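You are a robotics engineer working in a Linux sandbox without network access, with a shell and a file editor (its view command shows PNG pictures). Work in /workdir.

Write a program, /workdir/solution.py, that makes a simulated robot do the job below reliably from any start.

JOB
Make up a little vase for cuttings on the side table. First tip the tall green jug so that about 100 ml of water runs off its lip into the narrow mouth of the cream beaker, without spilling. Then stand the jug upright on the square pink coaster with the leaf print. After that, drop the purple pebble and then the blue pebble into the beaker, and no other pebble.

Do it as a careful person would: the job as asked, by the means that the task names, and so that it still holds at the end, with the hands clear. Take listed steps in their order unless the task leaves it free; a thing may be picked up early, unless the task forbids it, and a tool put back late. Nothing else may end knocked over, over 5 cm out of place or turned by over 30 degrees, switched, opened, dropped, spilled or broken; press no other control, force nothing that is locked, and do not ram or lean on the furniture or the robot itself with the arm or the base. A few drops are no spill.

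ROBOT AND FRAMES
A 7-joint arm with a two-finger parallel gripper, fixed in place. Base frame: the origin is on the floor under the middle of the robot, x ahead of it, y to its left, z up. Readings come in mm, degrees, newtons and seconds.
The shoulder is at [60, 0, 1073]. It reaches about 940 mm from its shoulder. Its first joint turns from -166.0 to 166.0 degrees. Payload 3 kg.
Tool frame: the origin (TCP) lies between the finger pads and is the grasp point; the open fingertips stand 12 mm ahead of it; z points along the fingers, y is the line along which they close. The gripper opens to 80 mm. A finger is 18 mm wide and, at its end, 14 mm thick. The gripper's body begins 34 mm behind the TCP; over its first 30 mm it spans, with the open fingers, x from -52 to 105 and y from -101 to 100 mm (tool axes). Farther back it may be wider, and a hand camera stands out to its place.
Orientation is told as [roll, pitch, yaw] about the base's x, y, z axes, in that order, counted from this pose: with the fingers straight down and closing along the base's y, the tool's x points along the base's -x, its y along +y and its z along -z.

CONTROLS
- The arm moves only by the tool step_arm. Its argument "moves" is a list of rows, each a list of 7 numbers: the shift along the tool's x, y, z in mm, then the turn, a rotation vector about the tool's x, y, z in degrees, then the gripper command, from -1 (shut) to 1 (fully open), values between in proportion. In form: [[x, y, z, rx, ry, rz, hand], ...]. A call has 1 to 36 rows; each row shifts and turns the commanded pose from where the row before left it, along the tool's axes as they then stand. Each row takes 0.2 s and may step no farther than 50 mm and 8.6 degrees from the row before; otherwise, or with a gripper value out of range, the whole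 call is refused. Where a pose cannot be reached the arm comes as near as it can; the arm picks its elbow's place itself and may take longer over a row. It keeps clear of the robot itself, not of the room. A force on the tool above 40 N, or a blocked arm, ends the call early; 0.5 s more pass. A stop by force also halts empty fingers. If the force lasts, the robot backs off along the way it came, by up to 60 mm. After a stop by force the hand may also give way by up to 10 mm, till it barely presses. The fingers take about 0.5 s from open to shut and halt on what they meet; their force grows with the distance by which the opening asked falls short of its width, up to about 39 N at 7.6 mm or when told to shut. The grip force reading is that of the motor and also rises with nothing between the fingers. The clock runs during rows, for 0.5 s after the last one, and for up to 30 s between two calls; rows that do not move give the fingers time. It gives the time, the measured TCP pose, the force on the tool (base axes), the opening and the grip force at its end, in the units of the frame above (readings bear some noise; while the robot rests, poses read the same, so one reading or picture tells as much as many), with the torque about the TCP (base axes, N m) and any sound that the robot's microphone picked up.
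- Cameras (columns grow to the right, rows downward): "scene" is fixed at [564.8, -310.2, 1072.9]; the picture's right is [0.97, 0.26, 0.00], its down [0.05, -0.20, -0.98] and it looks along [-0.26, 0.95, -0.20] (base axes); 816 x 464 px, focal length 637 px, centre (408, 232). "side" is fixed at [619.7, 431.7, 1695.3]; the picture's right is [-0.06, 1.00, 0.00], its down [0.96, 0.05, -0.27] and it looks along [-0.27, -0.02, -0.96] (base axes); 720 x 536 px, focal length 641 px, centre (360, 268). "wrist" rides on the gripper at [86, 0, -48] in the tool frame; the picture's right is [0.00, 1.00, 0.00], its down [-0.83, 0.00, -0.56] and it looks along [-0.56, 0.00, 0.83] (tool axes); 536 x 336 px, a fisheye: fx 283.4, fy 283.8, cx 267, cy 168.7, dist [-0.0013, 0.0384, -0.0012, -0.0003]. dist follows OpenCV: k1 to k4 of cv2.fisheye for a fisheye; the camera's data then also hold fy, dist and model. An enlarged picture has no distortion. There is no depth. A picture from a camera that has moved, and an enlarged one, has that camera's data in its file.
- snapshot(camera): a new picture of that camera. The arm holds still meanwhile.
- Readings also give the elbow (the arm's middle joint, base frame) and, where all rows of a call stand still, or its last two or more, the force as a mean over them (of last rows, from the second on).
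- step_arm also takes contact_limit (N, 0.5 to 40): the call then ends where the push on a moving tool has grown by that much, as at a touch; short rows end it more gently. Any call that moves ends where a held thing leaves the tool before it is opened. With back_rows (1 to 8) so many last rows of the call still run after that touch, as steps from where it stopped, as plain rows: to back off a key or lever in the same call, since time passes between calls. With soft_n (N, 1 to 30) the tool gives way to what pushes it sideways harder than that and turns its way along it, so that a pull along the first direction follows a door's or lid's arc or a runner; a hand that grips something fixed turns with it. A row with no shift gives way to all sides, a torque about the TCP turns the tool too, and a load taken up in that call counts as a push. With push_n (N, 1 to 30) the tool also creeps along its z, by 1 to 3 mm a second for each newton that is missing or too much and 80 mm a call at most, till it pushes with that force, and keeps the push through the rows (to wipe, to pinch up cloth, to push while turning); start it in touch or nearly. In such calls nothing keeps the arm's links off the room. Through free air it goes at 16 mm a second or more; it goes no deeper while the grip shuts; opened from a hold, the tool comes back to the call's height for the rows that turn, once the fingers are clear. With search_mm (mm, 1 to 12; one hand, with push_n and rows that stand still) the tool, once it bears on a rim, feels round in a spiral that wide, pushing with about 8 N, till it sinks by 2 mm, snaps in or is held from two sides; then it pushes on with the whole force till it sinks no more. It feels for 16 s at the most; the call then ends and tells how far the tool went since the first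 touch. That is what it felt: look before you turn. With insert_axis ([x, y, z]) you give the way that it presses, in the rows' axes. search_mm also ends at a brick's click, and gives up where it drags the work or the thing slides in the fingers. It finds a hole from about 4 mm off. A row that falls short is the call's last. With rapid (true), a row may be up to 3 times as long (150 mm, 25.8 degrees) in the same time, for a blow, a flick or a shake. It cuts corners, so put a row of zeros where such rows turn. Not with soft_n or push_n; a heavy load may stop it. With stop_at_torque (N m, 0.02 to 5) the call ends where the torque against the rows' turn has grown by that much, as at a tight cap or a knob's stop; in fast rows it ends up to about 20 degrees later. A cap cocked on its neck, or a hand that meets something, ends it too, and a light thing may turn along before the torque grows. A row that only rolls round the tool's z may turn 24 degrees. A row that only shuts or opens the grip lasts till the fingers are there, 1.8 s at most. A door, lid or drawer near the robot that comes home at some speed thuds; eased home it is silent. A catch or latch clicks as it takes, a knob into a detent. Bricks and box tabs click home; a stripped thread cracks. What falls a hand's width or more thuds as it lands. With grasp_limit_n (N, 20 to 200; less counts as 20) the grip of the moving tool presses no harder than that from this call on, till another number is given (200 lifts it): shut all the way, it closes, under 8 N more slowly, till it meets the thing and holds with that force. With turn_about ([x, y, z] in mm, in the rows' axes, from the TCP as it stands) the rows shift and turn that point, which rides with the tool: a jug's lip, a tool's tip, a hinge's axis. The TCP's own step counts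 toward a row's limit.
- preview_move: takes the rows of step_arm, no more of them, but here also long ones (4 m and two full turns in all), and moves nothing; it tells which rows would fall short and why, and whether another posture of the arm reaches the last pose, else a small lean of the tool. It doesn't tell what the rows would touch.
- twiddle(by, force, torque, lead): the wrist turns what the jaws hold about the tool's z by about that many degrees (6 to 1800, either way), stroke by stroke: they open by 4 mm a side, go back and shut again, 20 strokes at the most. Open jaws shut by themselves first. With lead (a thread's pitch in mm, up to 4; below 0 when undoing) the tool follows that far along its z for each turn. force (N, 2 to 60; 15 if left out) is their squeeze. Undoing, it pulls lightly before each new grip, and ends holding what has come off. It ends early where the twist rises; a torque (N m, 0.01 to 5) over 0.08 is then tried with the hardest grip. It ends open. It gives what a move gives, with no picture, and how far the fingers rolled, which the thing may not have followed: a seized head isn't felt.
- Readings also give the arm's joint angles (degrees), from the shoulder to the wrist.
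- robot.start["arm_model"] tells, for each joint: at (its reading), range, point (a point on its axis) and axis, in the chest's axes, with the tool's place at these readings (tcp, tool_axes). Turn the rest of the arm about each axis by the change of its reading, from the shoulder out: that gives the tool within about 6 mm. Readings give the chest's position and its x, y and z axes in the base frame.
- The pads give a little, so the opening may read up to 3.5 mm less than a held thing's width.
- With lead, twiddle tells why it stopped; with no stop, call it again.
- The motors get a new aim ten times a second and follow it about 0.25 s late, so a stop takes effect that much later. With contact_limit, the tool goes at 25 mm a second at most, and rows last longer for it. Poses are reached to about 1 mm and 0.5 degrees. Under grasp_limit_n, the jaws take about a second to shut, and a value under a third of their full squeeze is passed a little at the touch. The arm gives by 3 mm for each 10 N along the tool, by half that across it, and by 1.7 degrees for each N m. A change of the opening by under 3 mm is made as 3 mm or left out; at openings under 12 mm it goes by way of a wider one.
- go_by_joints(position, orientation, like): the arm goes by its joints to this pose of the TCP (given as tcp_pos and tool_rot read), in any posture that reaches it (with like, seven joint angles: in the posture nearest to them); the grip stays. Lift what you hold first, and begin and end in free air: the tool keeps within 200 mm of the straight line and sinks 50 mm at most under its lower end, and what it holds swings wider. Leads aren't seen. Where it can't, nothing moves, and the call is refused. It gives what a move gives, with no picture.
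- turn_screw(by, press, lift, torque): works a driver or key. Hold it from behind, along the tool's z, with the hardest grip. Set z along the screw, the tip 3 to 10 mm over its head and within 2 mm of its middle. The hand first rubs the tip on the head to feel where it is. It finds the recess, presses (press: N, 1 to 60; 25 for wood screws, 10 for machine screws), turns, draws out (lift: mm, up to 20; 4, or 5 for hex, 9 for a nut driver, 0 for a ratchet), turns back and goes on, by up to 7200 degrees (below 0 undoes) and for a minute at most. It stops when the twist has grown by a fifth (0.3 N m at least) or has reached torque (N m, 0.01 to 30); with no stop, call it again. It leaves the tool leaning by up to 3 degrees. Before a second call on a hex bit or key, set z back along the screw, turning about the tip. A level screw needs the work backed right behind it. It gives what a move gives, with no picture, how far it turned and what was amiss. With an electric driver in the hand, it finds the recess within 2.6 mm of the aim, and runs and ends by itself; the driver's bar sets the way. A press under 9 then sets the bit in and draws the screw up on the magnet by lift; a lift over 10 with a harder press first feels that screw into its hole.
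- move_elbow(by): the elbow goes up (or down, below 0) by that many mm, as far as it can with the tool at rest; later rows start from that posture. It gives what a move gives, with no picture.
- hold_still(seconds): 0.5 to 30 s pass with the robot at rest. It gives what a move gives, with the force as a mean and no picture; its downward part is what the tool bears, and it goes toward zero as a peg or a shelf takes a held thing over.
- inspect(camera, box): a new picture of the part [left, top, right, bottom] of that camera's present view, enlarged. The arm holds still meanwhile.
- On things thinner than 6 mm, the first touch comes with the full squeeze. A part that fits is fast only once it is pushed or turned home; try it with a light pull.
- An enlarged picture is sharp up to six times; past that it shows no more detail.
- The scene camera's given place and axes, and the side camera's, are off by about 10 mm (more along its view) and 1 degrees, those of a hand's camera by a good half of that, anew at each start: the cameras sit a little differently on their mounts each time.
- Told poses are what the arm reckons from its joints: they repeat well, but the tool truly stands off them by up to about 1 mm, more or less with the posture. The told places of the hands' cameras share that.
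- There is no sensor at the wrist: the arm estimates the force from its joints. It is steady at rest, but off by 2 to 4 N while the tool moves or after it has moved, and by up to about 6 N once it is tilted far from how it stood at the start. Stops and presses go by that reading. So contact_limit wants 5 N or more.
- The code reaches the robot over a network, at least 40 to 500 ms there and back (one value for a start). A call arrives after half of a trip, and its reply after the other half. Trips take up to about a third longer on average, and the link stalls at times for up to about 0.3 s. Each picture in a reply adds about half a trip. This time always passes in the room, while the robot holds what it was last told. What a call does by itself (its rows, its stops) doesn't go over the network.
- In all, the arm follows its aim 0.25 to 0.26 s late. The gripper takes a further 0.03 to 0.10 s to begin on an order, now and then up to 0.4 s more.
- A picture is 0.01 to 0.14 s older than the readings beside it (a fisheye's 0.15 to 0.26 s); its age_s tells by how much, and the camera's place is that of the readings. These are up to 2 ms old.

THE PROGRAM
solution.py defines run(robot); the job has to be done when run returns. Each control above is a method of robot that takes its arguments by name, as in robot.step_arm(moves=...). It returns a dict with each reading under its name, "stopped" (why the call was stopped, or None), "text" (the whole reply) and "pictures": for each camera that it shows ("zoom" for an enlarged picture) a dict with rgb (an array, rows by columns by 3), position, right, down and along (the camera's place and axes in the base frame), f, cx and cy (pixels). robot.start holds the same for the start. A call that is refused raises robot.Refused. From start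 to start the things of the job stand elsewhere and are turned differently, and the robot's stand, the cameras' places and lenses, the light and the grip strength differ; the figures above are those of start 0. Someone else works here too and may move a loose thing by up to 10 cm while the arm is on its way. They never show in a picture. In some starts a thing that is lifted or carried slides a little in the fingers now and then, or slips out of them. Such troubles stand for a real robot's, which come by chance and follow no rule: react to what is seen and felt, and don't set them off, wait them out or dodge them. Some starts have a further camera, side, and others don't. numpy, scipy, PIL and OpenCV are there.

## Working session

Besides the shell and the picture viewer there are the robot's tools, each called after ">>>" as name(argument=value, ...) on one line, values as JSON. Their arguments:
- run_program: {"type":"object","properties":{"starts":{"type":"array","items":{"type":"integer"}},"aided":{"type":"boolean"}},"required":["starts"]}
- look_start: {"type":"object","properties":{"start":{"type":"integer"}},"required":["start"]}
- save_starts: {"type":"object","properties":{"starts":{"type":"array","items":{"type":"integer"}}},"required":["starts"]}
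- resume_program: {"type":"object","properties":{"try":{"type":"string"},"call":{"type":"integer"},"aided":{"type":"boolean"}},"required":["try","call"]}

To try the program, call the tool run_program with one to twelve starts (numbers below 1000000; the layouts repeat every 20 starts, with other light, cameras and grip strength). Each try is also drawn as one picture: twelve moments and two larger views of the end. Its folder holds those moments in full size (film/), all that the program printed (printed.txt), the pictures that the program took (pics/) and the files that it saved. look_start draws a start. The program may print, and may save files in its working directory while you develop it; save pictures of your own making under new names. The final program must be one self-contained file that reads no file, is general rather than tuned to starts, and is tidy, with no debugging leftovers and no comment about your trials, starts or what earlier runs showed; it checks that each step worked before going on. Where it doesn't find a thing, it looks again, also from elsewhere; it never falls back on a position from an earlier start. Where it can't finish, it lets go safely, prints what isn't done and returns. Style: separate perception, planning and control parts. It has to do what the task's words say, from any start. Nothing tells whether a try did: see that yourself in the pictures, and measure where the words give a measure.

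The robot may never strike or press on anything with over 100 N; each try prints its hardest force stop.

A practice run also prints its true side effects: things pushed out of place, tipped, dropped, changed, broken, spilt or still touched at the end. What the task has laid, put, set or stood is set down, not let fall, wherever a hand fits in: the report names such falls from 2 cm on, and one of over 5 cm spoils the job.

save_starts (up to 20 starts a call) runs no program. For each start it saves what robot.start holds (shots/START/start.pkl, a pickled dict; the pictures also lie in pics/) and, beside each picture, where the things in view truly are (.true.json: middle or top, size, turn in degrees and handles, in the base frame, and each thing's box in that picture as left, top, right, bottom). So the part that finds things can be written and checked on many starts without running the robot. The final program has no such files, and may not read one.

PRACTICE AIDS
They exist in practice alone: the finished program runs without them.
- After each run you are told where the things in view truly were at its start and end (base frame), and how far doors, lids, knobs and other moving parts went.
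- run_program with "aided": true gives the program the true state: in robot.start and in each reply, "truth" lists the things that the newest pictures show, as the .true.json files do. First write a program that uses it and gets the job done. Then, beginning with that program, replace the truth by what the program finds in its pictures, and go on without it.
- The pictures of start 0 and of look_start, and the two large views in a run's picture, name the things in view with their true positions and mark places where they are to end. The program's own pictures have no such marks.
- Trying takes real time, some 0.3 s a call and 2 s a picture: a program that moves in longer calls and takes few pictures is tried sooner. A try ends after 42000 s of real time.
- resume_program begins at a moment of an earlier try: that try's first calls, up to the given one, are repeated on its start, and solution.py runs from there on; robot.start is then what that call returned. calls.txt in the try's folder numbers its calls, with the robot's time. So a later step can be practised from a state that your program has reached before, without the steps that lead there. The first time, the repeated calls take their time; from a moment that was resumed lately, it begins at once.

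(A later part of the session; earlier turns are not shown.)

```bash
cd /workdir && ls && md5sum solution.py && wc -l dev/parts/*.py && cat dev/build.sh
```

```text
__pycache__
dev
pics
runs
shots
solution.py
start0
tmp
374e1c9556bafa0031e18e42dd231f87  solution.py
  137 dev/parts/a_base.py
  477 dev/parts/b_perception.py
  395 dev/parts/c_planning.py
  115 dev/parts/d_control.py
  527 dev/parts/e_job.py
   45 dev/parts/z_dev.py
 1696 total
#!/bin/bash
# build.sh [extra dev files...]  (no args: final program)
cd /workdir/dev/parts; cat a_base.py b_perception.py c_planning.py d_control.py e_job.py > /workdir/solution.py
for f in "$@"; do cat "/workdir/dev/$f" >> /workdir/solution.py; done
python3 -m py_compile /workdir/solution.py && wc -l /workdir/solution.py
```

```bash
cd /workdir && cat dev/parts/e_job.py
```

```text
# ---------------------------------------------------------------------------------------------
# The job
# ---------------------------------------------------------------------------------------------

FIRST_PORTION_ML, ENOUGH_ML, TOO_MUCH_ML, FULL_JUG_ML = 72.0, 90.0, 120.0, 380.0
TRAVEL_HEIGHT = 290.0


class Job:
    def __init__(self, robot):
        self.arm, self.planner = Arm(robot), Planner(robot.start)
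        self.eyes = Eyes(self.arm)
        self.things, self.sightings = {}, []
        self.table = self.table_middle = self.flow = None
        self.held = None  # the jug's pose in the tool's frame while it is held
        self.pinch = self.pinch_opening = None  # where on the jug the fingers closed, and how far
        self.regrips_left = 3
        self.dropped, self.sunk = 0, []  # how many pebbles have gone into the beaker, and those seen there
        self.sideways = False  # whether the arm is in its posture for the handle

    # Getting about and looking

    def posts(self, *left_out):
        """The obstacles on the table."""
        return [post for shape, thing in self.things.items() if shape not in left_out
                for post in posts_round(shape, thing)]

    def raised(self, tool, extra=0.0):
        return shifted(tool, UP * max(0.0, self.table + TRAVEL_HEIGHT + extra - place(tool)[2]))

    def travel(self, tool, sideways=False):
        """Brings the empty hand to a pose by way of the free air above the things, changing posture if need be."""
        arm, end = self.arm, self.raised(tool)
        if not (sideways or self.sideways):
            with suppress(FellShort):
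                arm.move(self.raised(arm.tool), *self.planner.route(arm.tool, end), tool)
                return
        self.change_posture(end, sideways)
        arm.move(end, tool)

    def change_posture(self, tool, sideways):
        """Swings the arm by its joints, high above the things, into its posture for a pose."""
        for extra, reach in ((90, 560), (130, 500), (70, 530), (160, 450)):
            spot = np.r_[self.planner.within_reach(place(tool), reach)[:2], self.table]
            end = self.raised(tool if sideways else hand_down(spot, yaw_of(tool)), extra)
            with suppress(FellShort):
                self.arm.move(self.raised(self.arm.tool, extra))
            with suppress(FellShort):
                self.arm.swing(end, self.planner.posture(end, sideways)[0])
                self.sideways = sideways
                return
        raise FellShort("the arm found no way into another posture")

    def look_down(self, spot, height, twist=None, **options):
        if twist is None:
            twist = 0.0 if self.sideways else self.planner.twist(self.arm.tool)
        self.travel(self.planner.viewpoint(np.r_[spot[:2], self.table], height, twist, **options))
        return self.eyes.look()

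    def middle(self):
        return np.mean([place(thing) for thing in self.things.values()], axis=0)

    def find(self, shape, height=380.0, rises=(0.0,)):
        """Looks for a thing where it was last seen, then over the whole table from several sides."""
        near = np.r_[(place(self.things[shape]) if shape in self.things else self.middle())[:2], self.table]
        for spot, eye, twist, reach in ((near, height, None, 150), (near, 470, 110, 250), (self.middle(), 520, 0, 360),
                                        (self.middle(), 520, -120, 360)):
            view = self.look_down(spot, eye, twist)
            thing = locate(view, shape, np.r_[spot[:2], self.table], reach, rises)
            if thing is not None:
                self.things[shape] = thing
                if gap(place(thing), spot) < 50 and eye == height or shape is not JUG:
                    return view
                view = self.look_down(place(thing), height)
                thing = locate(view, shape, place(thing), 40, rises)
                if thing is not None:
                    self.things[shape] = thing
                    return view
        raise Trouble(f"the {shape.name} is not to be seen")

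    def update(self, view, shapes, reach=130):
        """Notes where these things are now, as far as the view shows them."""
        for shape in shapes:
            near, within = (place(self.things[shape]), reach) if shape in self.things else (self.middle(), 320)
            thing = locate(view, shape, np.r_[near[:2], self.table], within)
            if thing is not None:
                self.things[shape] = thing

    # Survey

    def anchor(self):
        """Roughly where the jug stands, from the scene camera or else from a look round."""
        for picture in (View(self.arm.readings["pictures"]["scene"]), None):
            spot = spot_jug(picture or self.eyes.scene())
            if spot is not None and gap(spot, self.planner.shoulder) < 1000:
                return spot
        first = self.planner.outward(place(self.arm.tool))
        for turn in range(0, -161, -32):
            at = self.planner.shoulder + heading(first + turn) * 380 + UP * 150
            self.arm.move(*self.planner.route(self.arm.tool, hand_down(at, first + turn + 180)))
            spot = spot_jug(self.eyes.look())
            if spot is not None:
                return spot
        raise Trouble("the green jug is not to be seen")

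    def sight(self, view):
        """Adds what a view shows of the jug, the beaker and the coaster to the sightings."""
        for shape in (JUG, BEAKER, COASTER):
            if shape in self.things:
                thing = locate(view, shape, place(self.things[shape]), 40, (-24, -12, 0, 12, 24))
            else:
                thing = locate(view, shape, place(self.things[JUG]), 380)
            if thing is not None:
                self.things.setdefault(shape, thing)
                self.sightings.append((view, shape, thing, shape))

    def recalibrate(self):
        """Fits the camera's mount to all sightings; gives the poses by key and whether the sightings agree."""
        self.eyes.mount, things, shares = calibrate(self.sightings)
        self.table = place(things[JUG])[2]
        for thing in self.things.values():
            thing[2, 3] = self.table
        return things, np.mean(shares) > 0.7 and np.min(shares) > 0.3

    def survey(self):
        """Finds the things and the table's height, calibrates the hand's camera and gauges the jug's water."""
        spot = self.anchor()
        self.table = spot[2]
        self.planner.bound([spot], 200)
        self.arm.move(self.raised(self.arm.tool, 190))
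        self.things[JUG] = standing(spot, 0)
        for _ in range(3):
            view = self.find(JUG, 540, range(-90, 91, 10))
            self.things = {JUG: refine(view, JUG, self.things[JUG], rise=20.0)[0]}
            self.table, self.sightings = place(self.things[JUG])[2], []
            self.eyes.cast = self.eyes.cast + colour_cast(view, place(self.things[JUG]))
            self.sight(view)
            if COASTER in self.things:
                self.planner.bound([place(self.things[COASTER])], 60)
            overviews = []
            for twist, slant in ((-120, 0), (-45, 220), (25, 0), (110, 0)):
                overviews.append(self.look_down(self.middle(), 460, twist, slant=slant))
                self.sight(overviews[-1])
            self.sight(self.look_down(place(self.things[JUG]), 390))
            things, agreed = self.recalibrate()
            if agreed and len(things) == 3:
                break
        else:
            raise Trouble("the jug, the beaker and the coaster are not all to be seen")
        self.things = things
        self.planner.bound([place(thing) for thing in things.values()], 60)
        for view in overviews:
            view.camera = self.eyes.mount.camera(view)
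            self.update(view, [shape for shape in PEBBLES if shape not in self.things])
        self.table_middle = self.middle()
        self.flow = Flow(self.gauge_jug())

    def gauge_jug(self):
        """The ml in the jug; a high guess, which makes the first portions small, if they cannot be seen."""
        jug, twist = self.things[JUG], self.planner.twist(self.arm.tool)
        for turn in (twist, twist - 80, twist - 160):
            view = self.look_down(place(jug), 390, turn, slant=90, backs=(0,))
            far_wall = place(jug) + unit((place(jug) - place(view.camera)) * [1, 1, 0]) * 50 + UP * 15
            ml = jug_fill(self.eyes.zoom(view, far_wall, 55), jug)
            if ml is not None:
                return ml
        return FULL_JUG_ML

    # The jug

    def jug_in_place(self, sightings=None):
        """Checks in a new picture that the standing jug is where it was, less strictly along the line of sight."""
        view, jug = self.eyes.look(), self.things[JUG]
        seen, share = refine(view, JUG, jug, rise=2.0, reaches=(10, 6, 3, 3))
        shift, sight = place(seen) - place(jug), unit(place(jug) + UP * JUG_HEIGHT * 0.7 - place(view.camera))
        if share < 0.4 or np.linalg.norm(shift - 0.55 * sight * (shift @ sight)) > 8:
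            raise Trouble("the jug is not where it was")
        if sightings is not None:
            sightings.append((view, seen))

    def turn_jug(self, turn):
        """Spreads the fingers in the jug's mouth and turns it where it stands."""
        arm, foot = self.arm, place(self.things[JUG])
        first = self.planner.outward(foot) + EASY_YAW - turn / 2
        arm.set_opening(MOUTH_OPENING)
        try:
            self.travel(hand_down(foot + UP * (JUG_HEIGHT + 50), first))
            self.jug_in_place()
            arm.move(hand_down(foot + UP * (JUG_HEIGHT + 18), first), speed=80)
            self.jug_in_place()
            arm.move(hand_down(foot + UP * (JUG_HEIGHT - 8), first), speed=60)
            arm.grip(FULL_OPENING, 5)
            if not 58 < arm.opening < 76:
                raise Trouble("the fingers missed the jug's mouth")
            arm.move(*(hand_down(place(arm.tool), first + turn * part) for part in (0.5, 1.0)), turn_rate=35)
        finally:
            arm.grip(MOUTH_OPENING)
            arm.move(self.raised(arm.tool), speed=120)

    def grip_handle(self, view):
        """Closes in on the handle step by step, and pinches it; `view` shows the jug from above."""
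        arm, seen = self.arm, [(view, self.things[JUG])]
        grip = self.things[JUG] @ handle_grip()
        arm.set_opening(HANDLE_OPENING)
        self.travel(shifted(backed(grip, 75), UP * 15), sideways=True)
        self.jug_in_place(seen)
        for back in (48, 24):
            arm.move(backed(grip, back), speed=70)
            self.jug_in_place(seen)
        if abs(place(self.things[JUG])[2] - self.table) < 2.5:
            key = len(self.sightings)
            self.sightings += [(view, JUG, jug, key) for view, jug in seen]
            self.things[JUG] = self.recalibrate()[0][key]
        arm.move(self.things[JUG] @ handle_grip(), speed=50, exact=True)
        self.jug_in_place()
        self.held = inverse(arm.tool) @ self.things[JUG]
        arm.grip(0, 6)
        self.check_hold()
        self.pinch, self.pinch_opening = place(inverse(self.held)), arm.opening

    def check_hold(self):
        """Checks that the jug is in the hand and notes how it sits there; gives the view."""
        view = self.eyes.look()
        held, share = held_jug(view, self.held)
        if not 8 < self.arm.opening < 19 or share < 0.4:
            raise Trouble("the jug is not safely in the hand")
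        self.held = held
        return view

    def slide(self):
        """How far the fingers have slid, since they closed, along the handle's arm and off it toward their tips."""
        shift = place(inverse(self.held)) - self.pinch
        return shift @ HANDLE_ARM, shift @ LEFT

    def hold_is_poor(self):
        """Whether the handle has slid so far, or prises the fingers so far apart, that it should be taken anew."""
        along, off = self.slide()
        sound = along < 5.0 and -5.0 < off < 2.2 and self.arm.opening < self.pinch_opening + 1.8
        return self.regrips_left > 0 and not sound

    def carry(self, *jugs, speed=60.0, turn_rate=13.0, pivot=TOE):
        """Brings the held jug gently through these poses."""
        for jug in jugs:
            self.arm.move(jug @ inverse(self.held), speed=speed, turn_rate=turn_rate,
                          pivot=apply(self.held, pivot), ramp=3)

    def let_go(self):
        self.arm.grip(HANDLE_OPENING)
        self.held, tool = None, self.arm.tool
        self.arm.move(backed(tool, 30), shifted(backed(tool, 75), UP * 15), speed=80)

    def take_jug(self, rises=(0.0,)):
        """Turns the jug's handle within reach if need be, takes it and lifts the jug."""
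        for _ in range(6):
            view = self.find(JUG, 400, rises)
            self.update(view, (BEAKER,))
            turn = self.planner.jug_turn(self.things[JUG], self.things[BEAKER], self.posts(JUG))
            try:
                if turn:
                    self.turn_jug(turn)
                    continue
                self.grip_handle(view)
                on_toe, *lifted = map(self.planner.clear_of_wall, lift_off(self.things[JUG]))
                self.carry(on_toe)
                self.check_hold()
            except Trouble as trouble:
                print(f"Trouble with the jug: {trouble}.")
                if self.held is not None and self.arm.opening > 8:
                    self.carry(self.things[JUG])
                if self.sideways:
                    self.let_go()
                continue
            self.carry(*lifted)
            self.check_hold()
            return
        raise Trouble("the jug could not be taken")

    def carry_tilt(self):
        return min(74.0, self.flow.onset() - 7)

    def peek(self, shape, ahead, aside, toward=None):
        """Looks past the carried jug for a thing, from farther off if it is not there; gives the view."""
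        spot, tilt = place(self.things[shape]), self.carry_tilt()
        if toward is None:
            toward = self.planner.peek_bearing(spot, self.held, ahead, aside, tilt)
        for forward, right in ((0, 0), (-70, 90), (-70, -40), (-150, 60), (0, 160)):
            jug = self.planner.clear_of_wall(peeking(spot, toward, ahead + forward, aside + right, tilt))
            if self.planner.room(jug @ inverse(self.held), self.table, [], jug=jug) < -5:
                continue
            self.carry(jug)
            view = self.check_hold()
            thing = locate(view, shape, spot, 150)
            if thing is not None:
                self.things[shape] = thing
                return view
        raise Trouble(f"the {shape.name} is not to be seen")

    def gauge_beaker(self):
        """Looks into the beaker past the jug; gives the ml in it and the bearing for pouring."""
        for _ in range(4):
            before = self.things[BEAKER]
            toward = self.planner.pour_bearing(before, self.held)
            view = self.peek(BEAKER, 45, 120, toward)
            beaker = self.things[BEAKER]
            if gap(place(beaker), place(before)) < 15:
                ml = beaker_fill(self.eyes.zoom(view, place(beaker) + UP * 70, 62), beaker)
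                if ml is not None:
                    return ml, toward
        raise Trouble("the water in the beaker is not to be seen")

    def pour_portion(self, wanted, toward):
        """Tips the jug once over the beaker; gives the tilts that it went through, or None if the hold is poor."""
        beaker, first = self.things[BEAKER], self.flow.onset() - 2.5
        roll = np.clip(2.5 + 1.5 * self.slide()[1], -2, 7)
        ready = pouring(beaker, toward, self.carry_tilt(), roll)
        above = shifted(ready, UP * 60)
        self.carry(above, pivot=LIP)
        self.check_hold()
        if self.hold_is_poor():
            return None
        try:
            for jug, speed, turn_rate in ((ready, 60, 13), (pouring(beaker, toward, first, roll), 30, 7)):
                self.carry(jug, speed=speed, turn_rate=turn_rate, pivot=LIP)
                self.check_hold()
                if self.hold_is_poor():
                    return None
            tilts = self.flow.portion(first, wanted)
            self.arm.follow([pouring(beaker, toward, tilt, roll) @ inverse(self.held) for tilt in tilts])
            self.check_hold()
            return np.r_[first, tilts] + tilt_of(self.arm.tool @ self.held) - tilts[-1]
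        finally:
            self.carry(above, pivot=LIP)

    def regrip(self):
        """Stands the jug where it came from and takes its handle anew."""
        print("The jug has slid in the fingers; taking it anew.")
        self.regrips_left -= 1
        self.put_jug(place(self.things[JUG]))
        self.take_jug()

    def pour(self):
        """Pours in portions, and measures the beaker's water after each."""
        ml, toward = self.gauge_beaker()
        for _ in range(9):
            if ml >= ENOUGH_ML:
                break
            wanted = (FIRST_PORTION_ML if ml < 10 else TARGET_ML) - ml
            tilts = None if self.hold_is_poor() else self.pour_portion(wanted, toward)
            if tilts is None:
                self.regrip()
            before, (ml, toward) = ml, self.gauge_beaker()
            if tilts is not None:
                self.flow.learn(tilts, ml - before)
        if ml < ENOUGH_ML:
            raise Trouble(f"only {ml:.0f} ml have run into the beaker")
        print(f"The beaker holds about {ml:.0f} ml" + (", which is more than was asked." if ml > TOO_MUCH_ML else "."))

    def put_jug(self, spot):
        """Stands the carried jug on a spot, or near it if it swings in the fingers, and lets go of it."""
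        wanted_later = [place(self.things[shape]) for shape in (PURPLE, BLUE, BEAKER) if shape in self.things]
        handle, _ = self.planner.best_handle(spot, self.posts(JUG), range(150, 245, 15), 190, wanted_later)
        poses = [self.planner.clear_of_wall(jug) for jug in set_down(spot, handle)]
        self.carry(poses[0])
        self.check_hold()
        try:
            self.carry(*poses[1:4])
            self.check_hold()
            self.carry(*poses[4:], speed=30, turn_rate=8)
        except Trouble:
            self.touch_down()
        self.things[JUG] = standing(spot, handle)
        self.let_go()

    def touch_down(self):
        """Lowers the hand until the jug bears on what is below it."""
        height = place(self.arm.tool)[2] - self.table
        with suppress(Trouble):
            self.arm.move(shifted(self.arm.tool, UP * (120 - height)), contact_limit=8)

    def stand_jug(self):
        """Stands the jug on the coaster, and checks that it is upright and covers it."""
        for _ in range(3):
            if self.held is None:
                self.take_jug(rises=(0.0, COASTER_HEIGHT))
            self.peek(COASTER, -60, 200)
            coaster = place(self.things[COASTER])
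            self.planner.bound([place(self.things[shape]) for shape in (JUG, BEAKER, COASTER)], 60)
            self.put_jug(coaster + UP * COASTER_HEIGHT)
            view = self.look_down(coaster, 520, 110, backs=(170, 230, 290))
            jug, share = refine(view, JUG, self.things[JUG], reaches=(10, 6, 3))
            uncovered = np.nansum(view.at(COASTER.mask(view), level_grid(coaster, 180)) > 0.9) * MAP_STEP ** 2
            if share > 0.5 and gap(place(jug), coaster) < 15 and uncovered < 800:
                self.things[JUG] = jug
                return
            self.update(view, (COASTER,))
        raise Trouble("the jug does not stand on the coaster")

    # The pebbles

    def take_pebble(self, shape):
        """Picks a pebble up; gives the tool's pose at which it took it."""
        arm = self.arm
        arm.set_opening(PEBBLE_OPENING)
        view = self.find(shape)
        self.update(view, [other for other in self.things if other not in (shape, JUG, COASTER)])
        pebble = self.things[shape]
        grip = self.planner.pebble_grip(pebble, self.posts(shape))
        self.travel(backed(grip, 90))
        try:
            shift = self.pebble_in_place(shape, self.eyes.look()) - place(pebble)
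            self.things[shape], grip = shifted(pebble, shift), shifted(grip, shift)
            arm.move(backed(grip, 30), speed=90)
            self.pebble_in_place(shape, self.eyes.look())
            arm.move(grip, speed=25, exact=True, contact_limit=15)
            arm.grip(0, 5)
            self.check_pebble(shape)
            arm.move(*self.planner.draw_in(grip, self.table_middle, self.posts(shape)), speed=60)
        finally:
            arm.move(backed(arm.tool, 45), speed=90)
        self.check_pebble(shape)
        return grip

    def pebble_in_place(self, shape, view):
        """Checks that a pebble lies where it was; gives its place."""
        seen, share = refine(view, shape, self.things[shape], reaches=(10, 6, 4))
        if share < 0.4 or gap(place(seen), place(self.things[shape])) > 7:
            raise Trouble(f"the {shape.name} is not where it was")
        return place(seen)

    def check_pebble(self, shape):
        if not 15 < self.arm.opening < 40:
            raise Trouble(f"the {shape.name} is not in the hand")

    def release_pebble(self, shape, grip):
        """Carries the pebble over the beaker's mouth and lets it fall."""
        arm, posts = self.arm, self.posts(shape, BEAKER)
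        for _ in range(4):
            beaker = self.things[BEAKER]
            drop = self.planner.pebble_drop(place(beaker), self.sunk, grip, self.things[shape], posts)
            arm.move(*self.planner.crossing(arm.tool, shifted(drop, UP * 38), self.table, posts), speed=120)
            self.update(self.eyes.look(), (BEAKER,))
            if gap(place(self.things[BEAKER]), place(beaker)) > 12:
                continue
            arm.move(shifted(drop, place(self.things[BEAKER]) - place(beaker)), speed=60, exact=True)
            _, score = search(self.eyes.look(), BEAKER, place(self.things[BEAKER]), 2)
            self.check_pebble(shape)
            if score > 0.3:
                arm.grip(arm.opening + 10)
                return
        raise Trouble("the hand is not over the beaker")

    def put_pebble_back(self, shape):
        """Lays a pebble that is still in the hand where it came from."""
        arm, posts = self.arm, self.posts(shape)
        arm.rest(0.5)
        if arm.command < -0.9 and arm.opening > 15:
            grip = self.planner.pebble_grip(self.things[shape], posts)
            with suppress(Trouble):
                arm.move(*self.planner.crossing(arm.tool, backed(grip, 45), self.table, posts), speed=90)
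                arm.move(backed(grip, 3), contact_limit=10)
            arm.grip(PEBBLE_OPENING)
            arm.move(backed(arm.tool, 45))

    def pebble_went_in(self, shape, released):
        """Whether a pebble shows in the beaker, or at least was released over it and lies nowhere round it."""
        beaker = place(self.things[BEAKER])
        for twist in (None, -100, 100):
            view = self.look_down(beaker, 420, twist)
            self.sunk = sunk_pebbles(self.eyes.zoom(view, beaker + UP * 70, 50), self.things[BEAKER])
            shows = len(self.sunk) > self.dropped
            stray = None if shows and released else locate(view, shape, beaker, 300)
            if stray is not None and gap(place(stray), beaker) > BEAKER_RADIUS:
                self.things[shape] = stray
                return False
            if shows:
                return True
        return released

    def drop_pebble(self, shape):
        """Drops a pebble into the beaker; takes it anew if it was moved, slipped or fell beside it."""
        for _ in range(7):
            grip, released = None, False
            try:
                grip = self.take_pebble(shape)
                self.release_pebble(shape, grip)
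                released = True
            except Trouble as trouble:
                print(f"Trouble with the {shape.name}: {trouble}.")
                self.put_pebble_back(shape)
            if grip is not None and self.pebble_went_in(shape, released):
                del self.things[shape]
                self.dropped += 1
                return
        raise Trouble(f"the {shape.name} could not be brought into the beaker")

    def withdraw(self):
        """Sets the jug down if it is still held, and takes the hand clear of the things."""
        if self.held is not None:
            try:
                self.check_hold()
                self.put_jug(place(self.things[JUG]))
            except Trouble:
                self.touch_down()
                self.let_go()
        if self.table is not None:
            self.arm.move(self.raised(self.arm.tool))


def run(robot):
    job = Job(robot)
    steps = [("find the things", job.survey),
             ("take the jug", job.take_jug),
             ("pour about 100 ml into the beaker", job.pour),
             ("stand the jug on the coaster", job.stand_jug),
             ("drop the purple pebble into the beaker", lambda: job.drop_pebble(PURPLE)),
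             ("drop the blue pebble into the beaker", lambda: job.drop_pebble(BLUE))]
    try:
        while steps:
            steps[0][1]()
            steps.pop(0)
        print("The job is done.")
    except (Trouble, ValueError) as trouble:
        print(f"Stopped: {trouble}. Not done: {'; '.join(name for name, _ in steps)}.")
    try:
        job.withdraw()
    except Trouble as trouble:
        print(f"The hand could not withdraw: {trouble}.")
```

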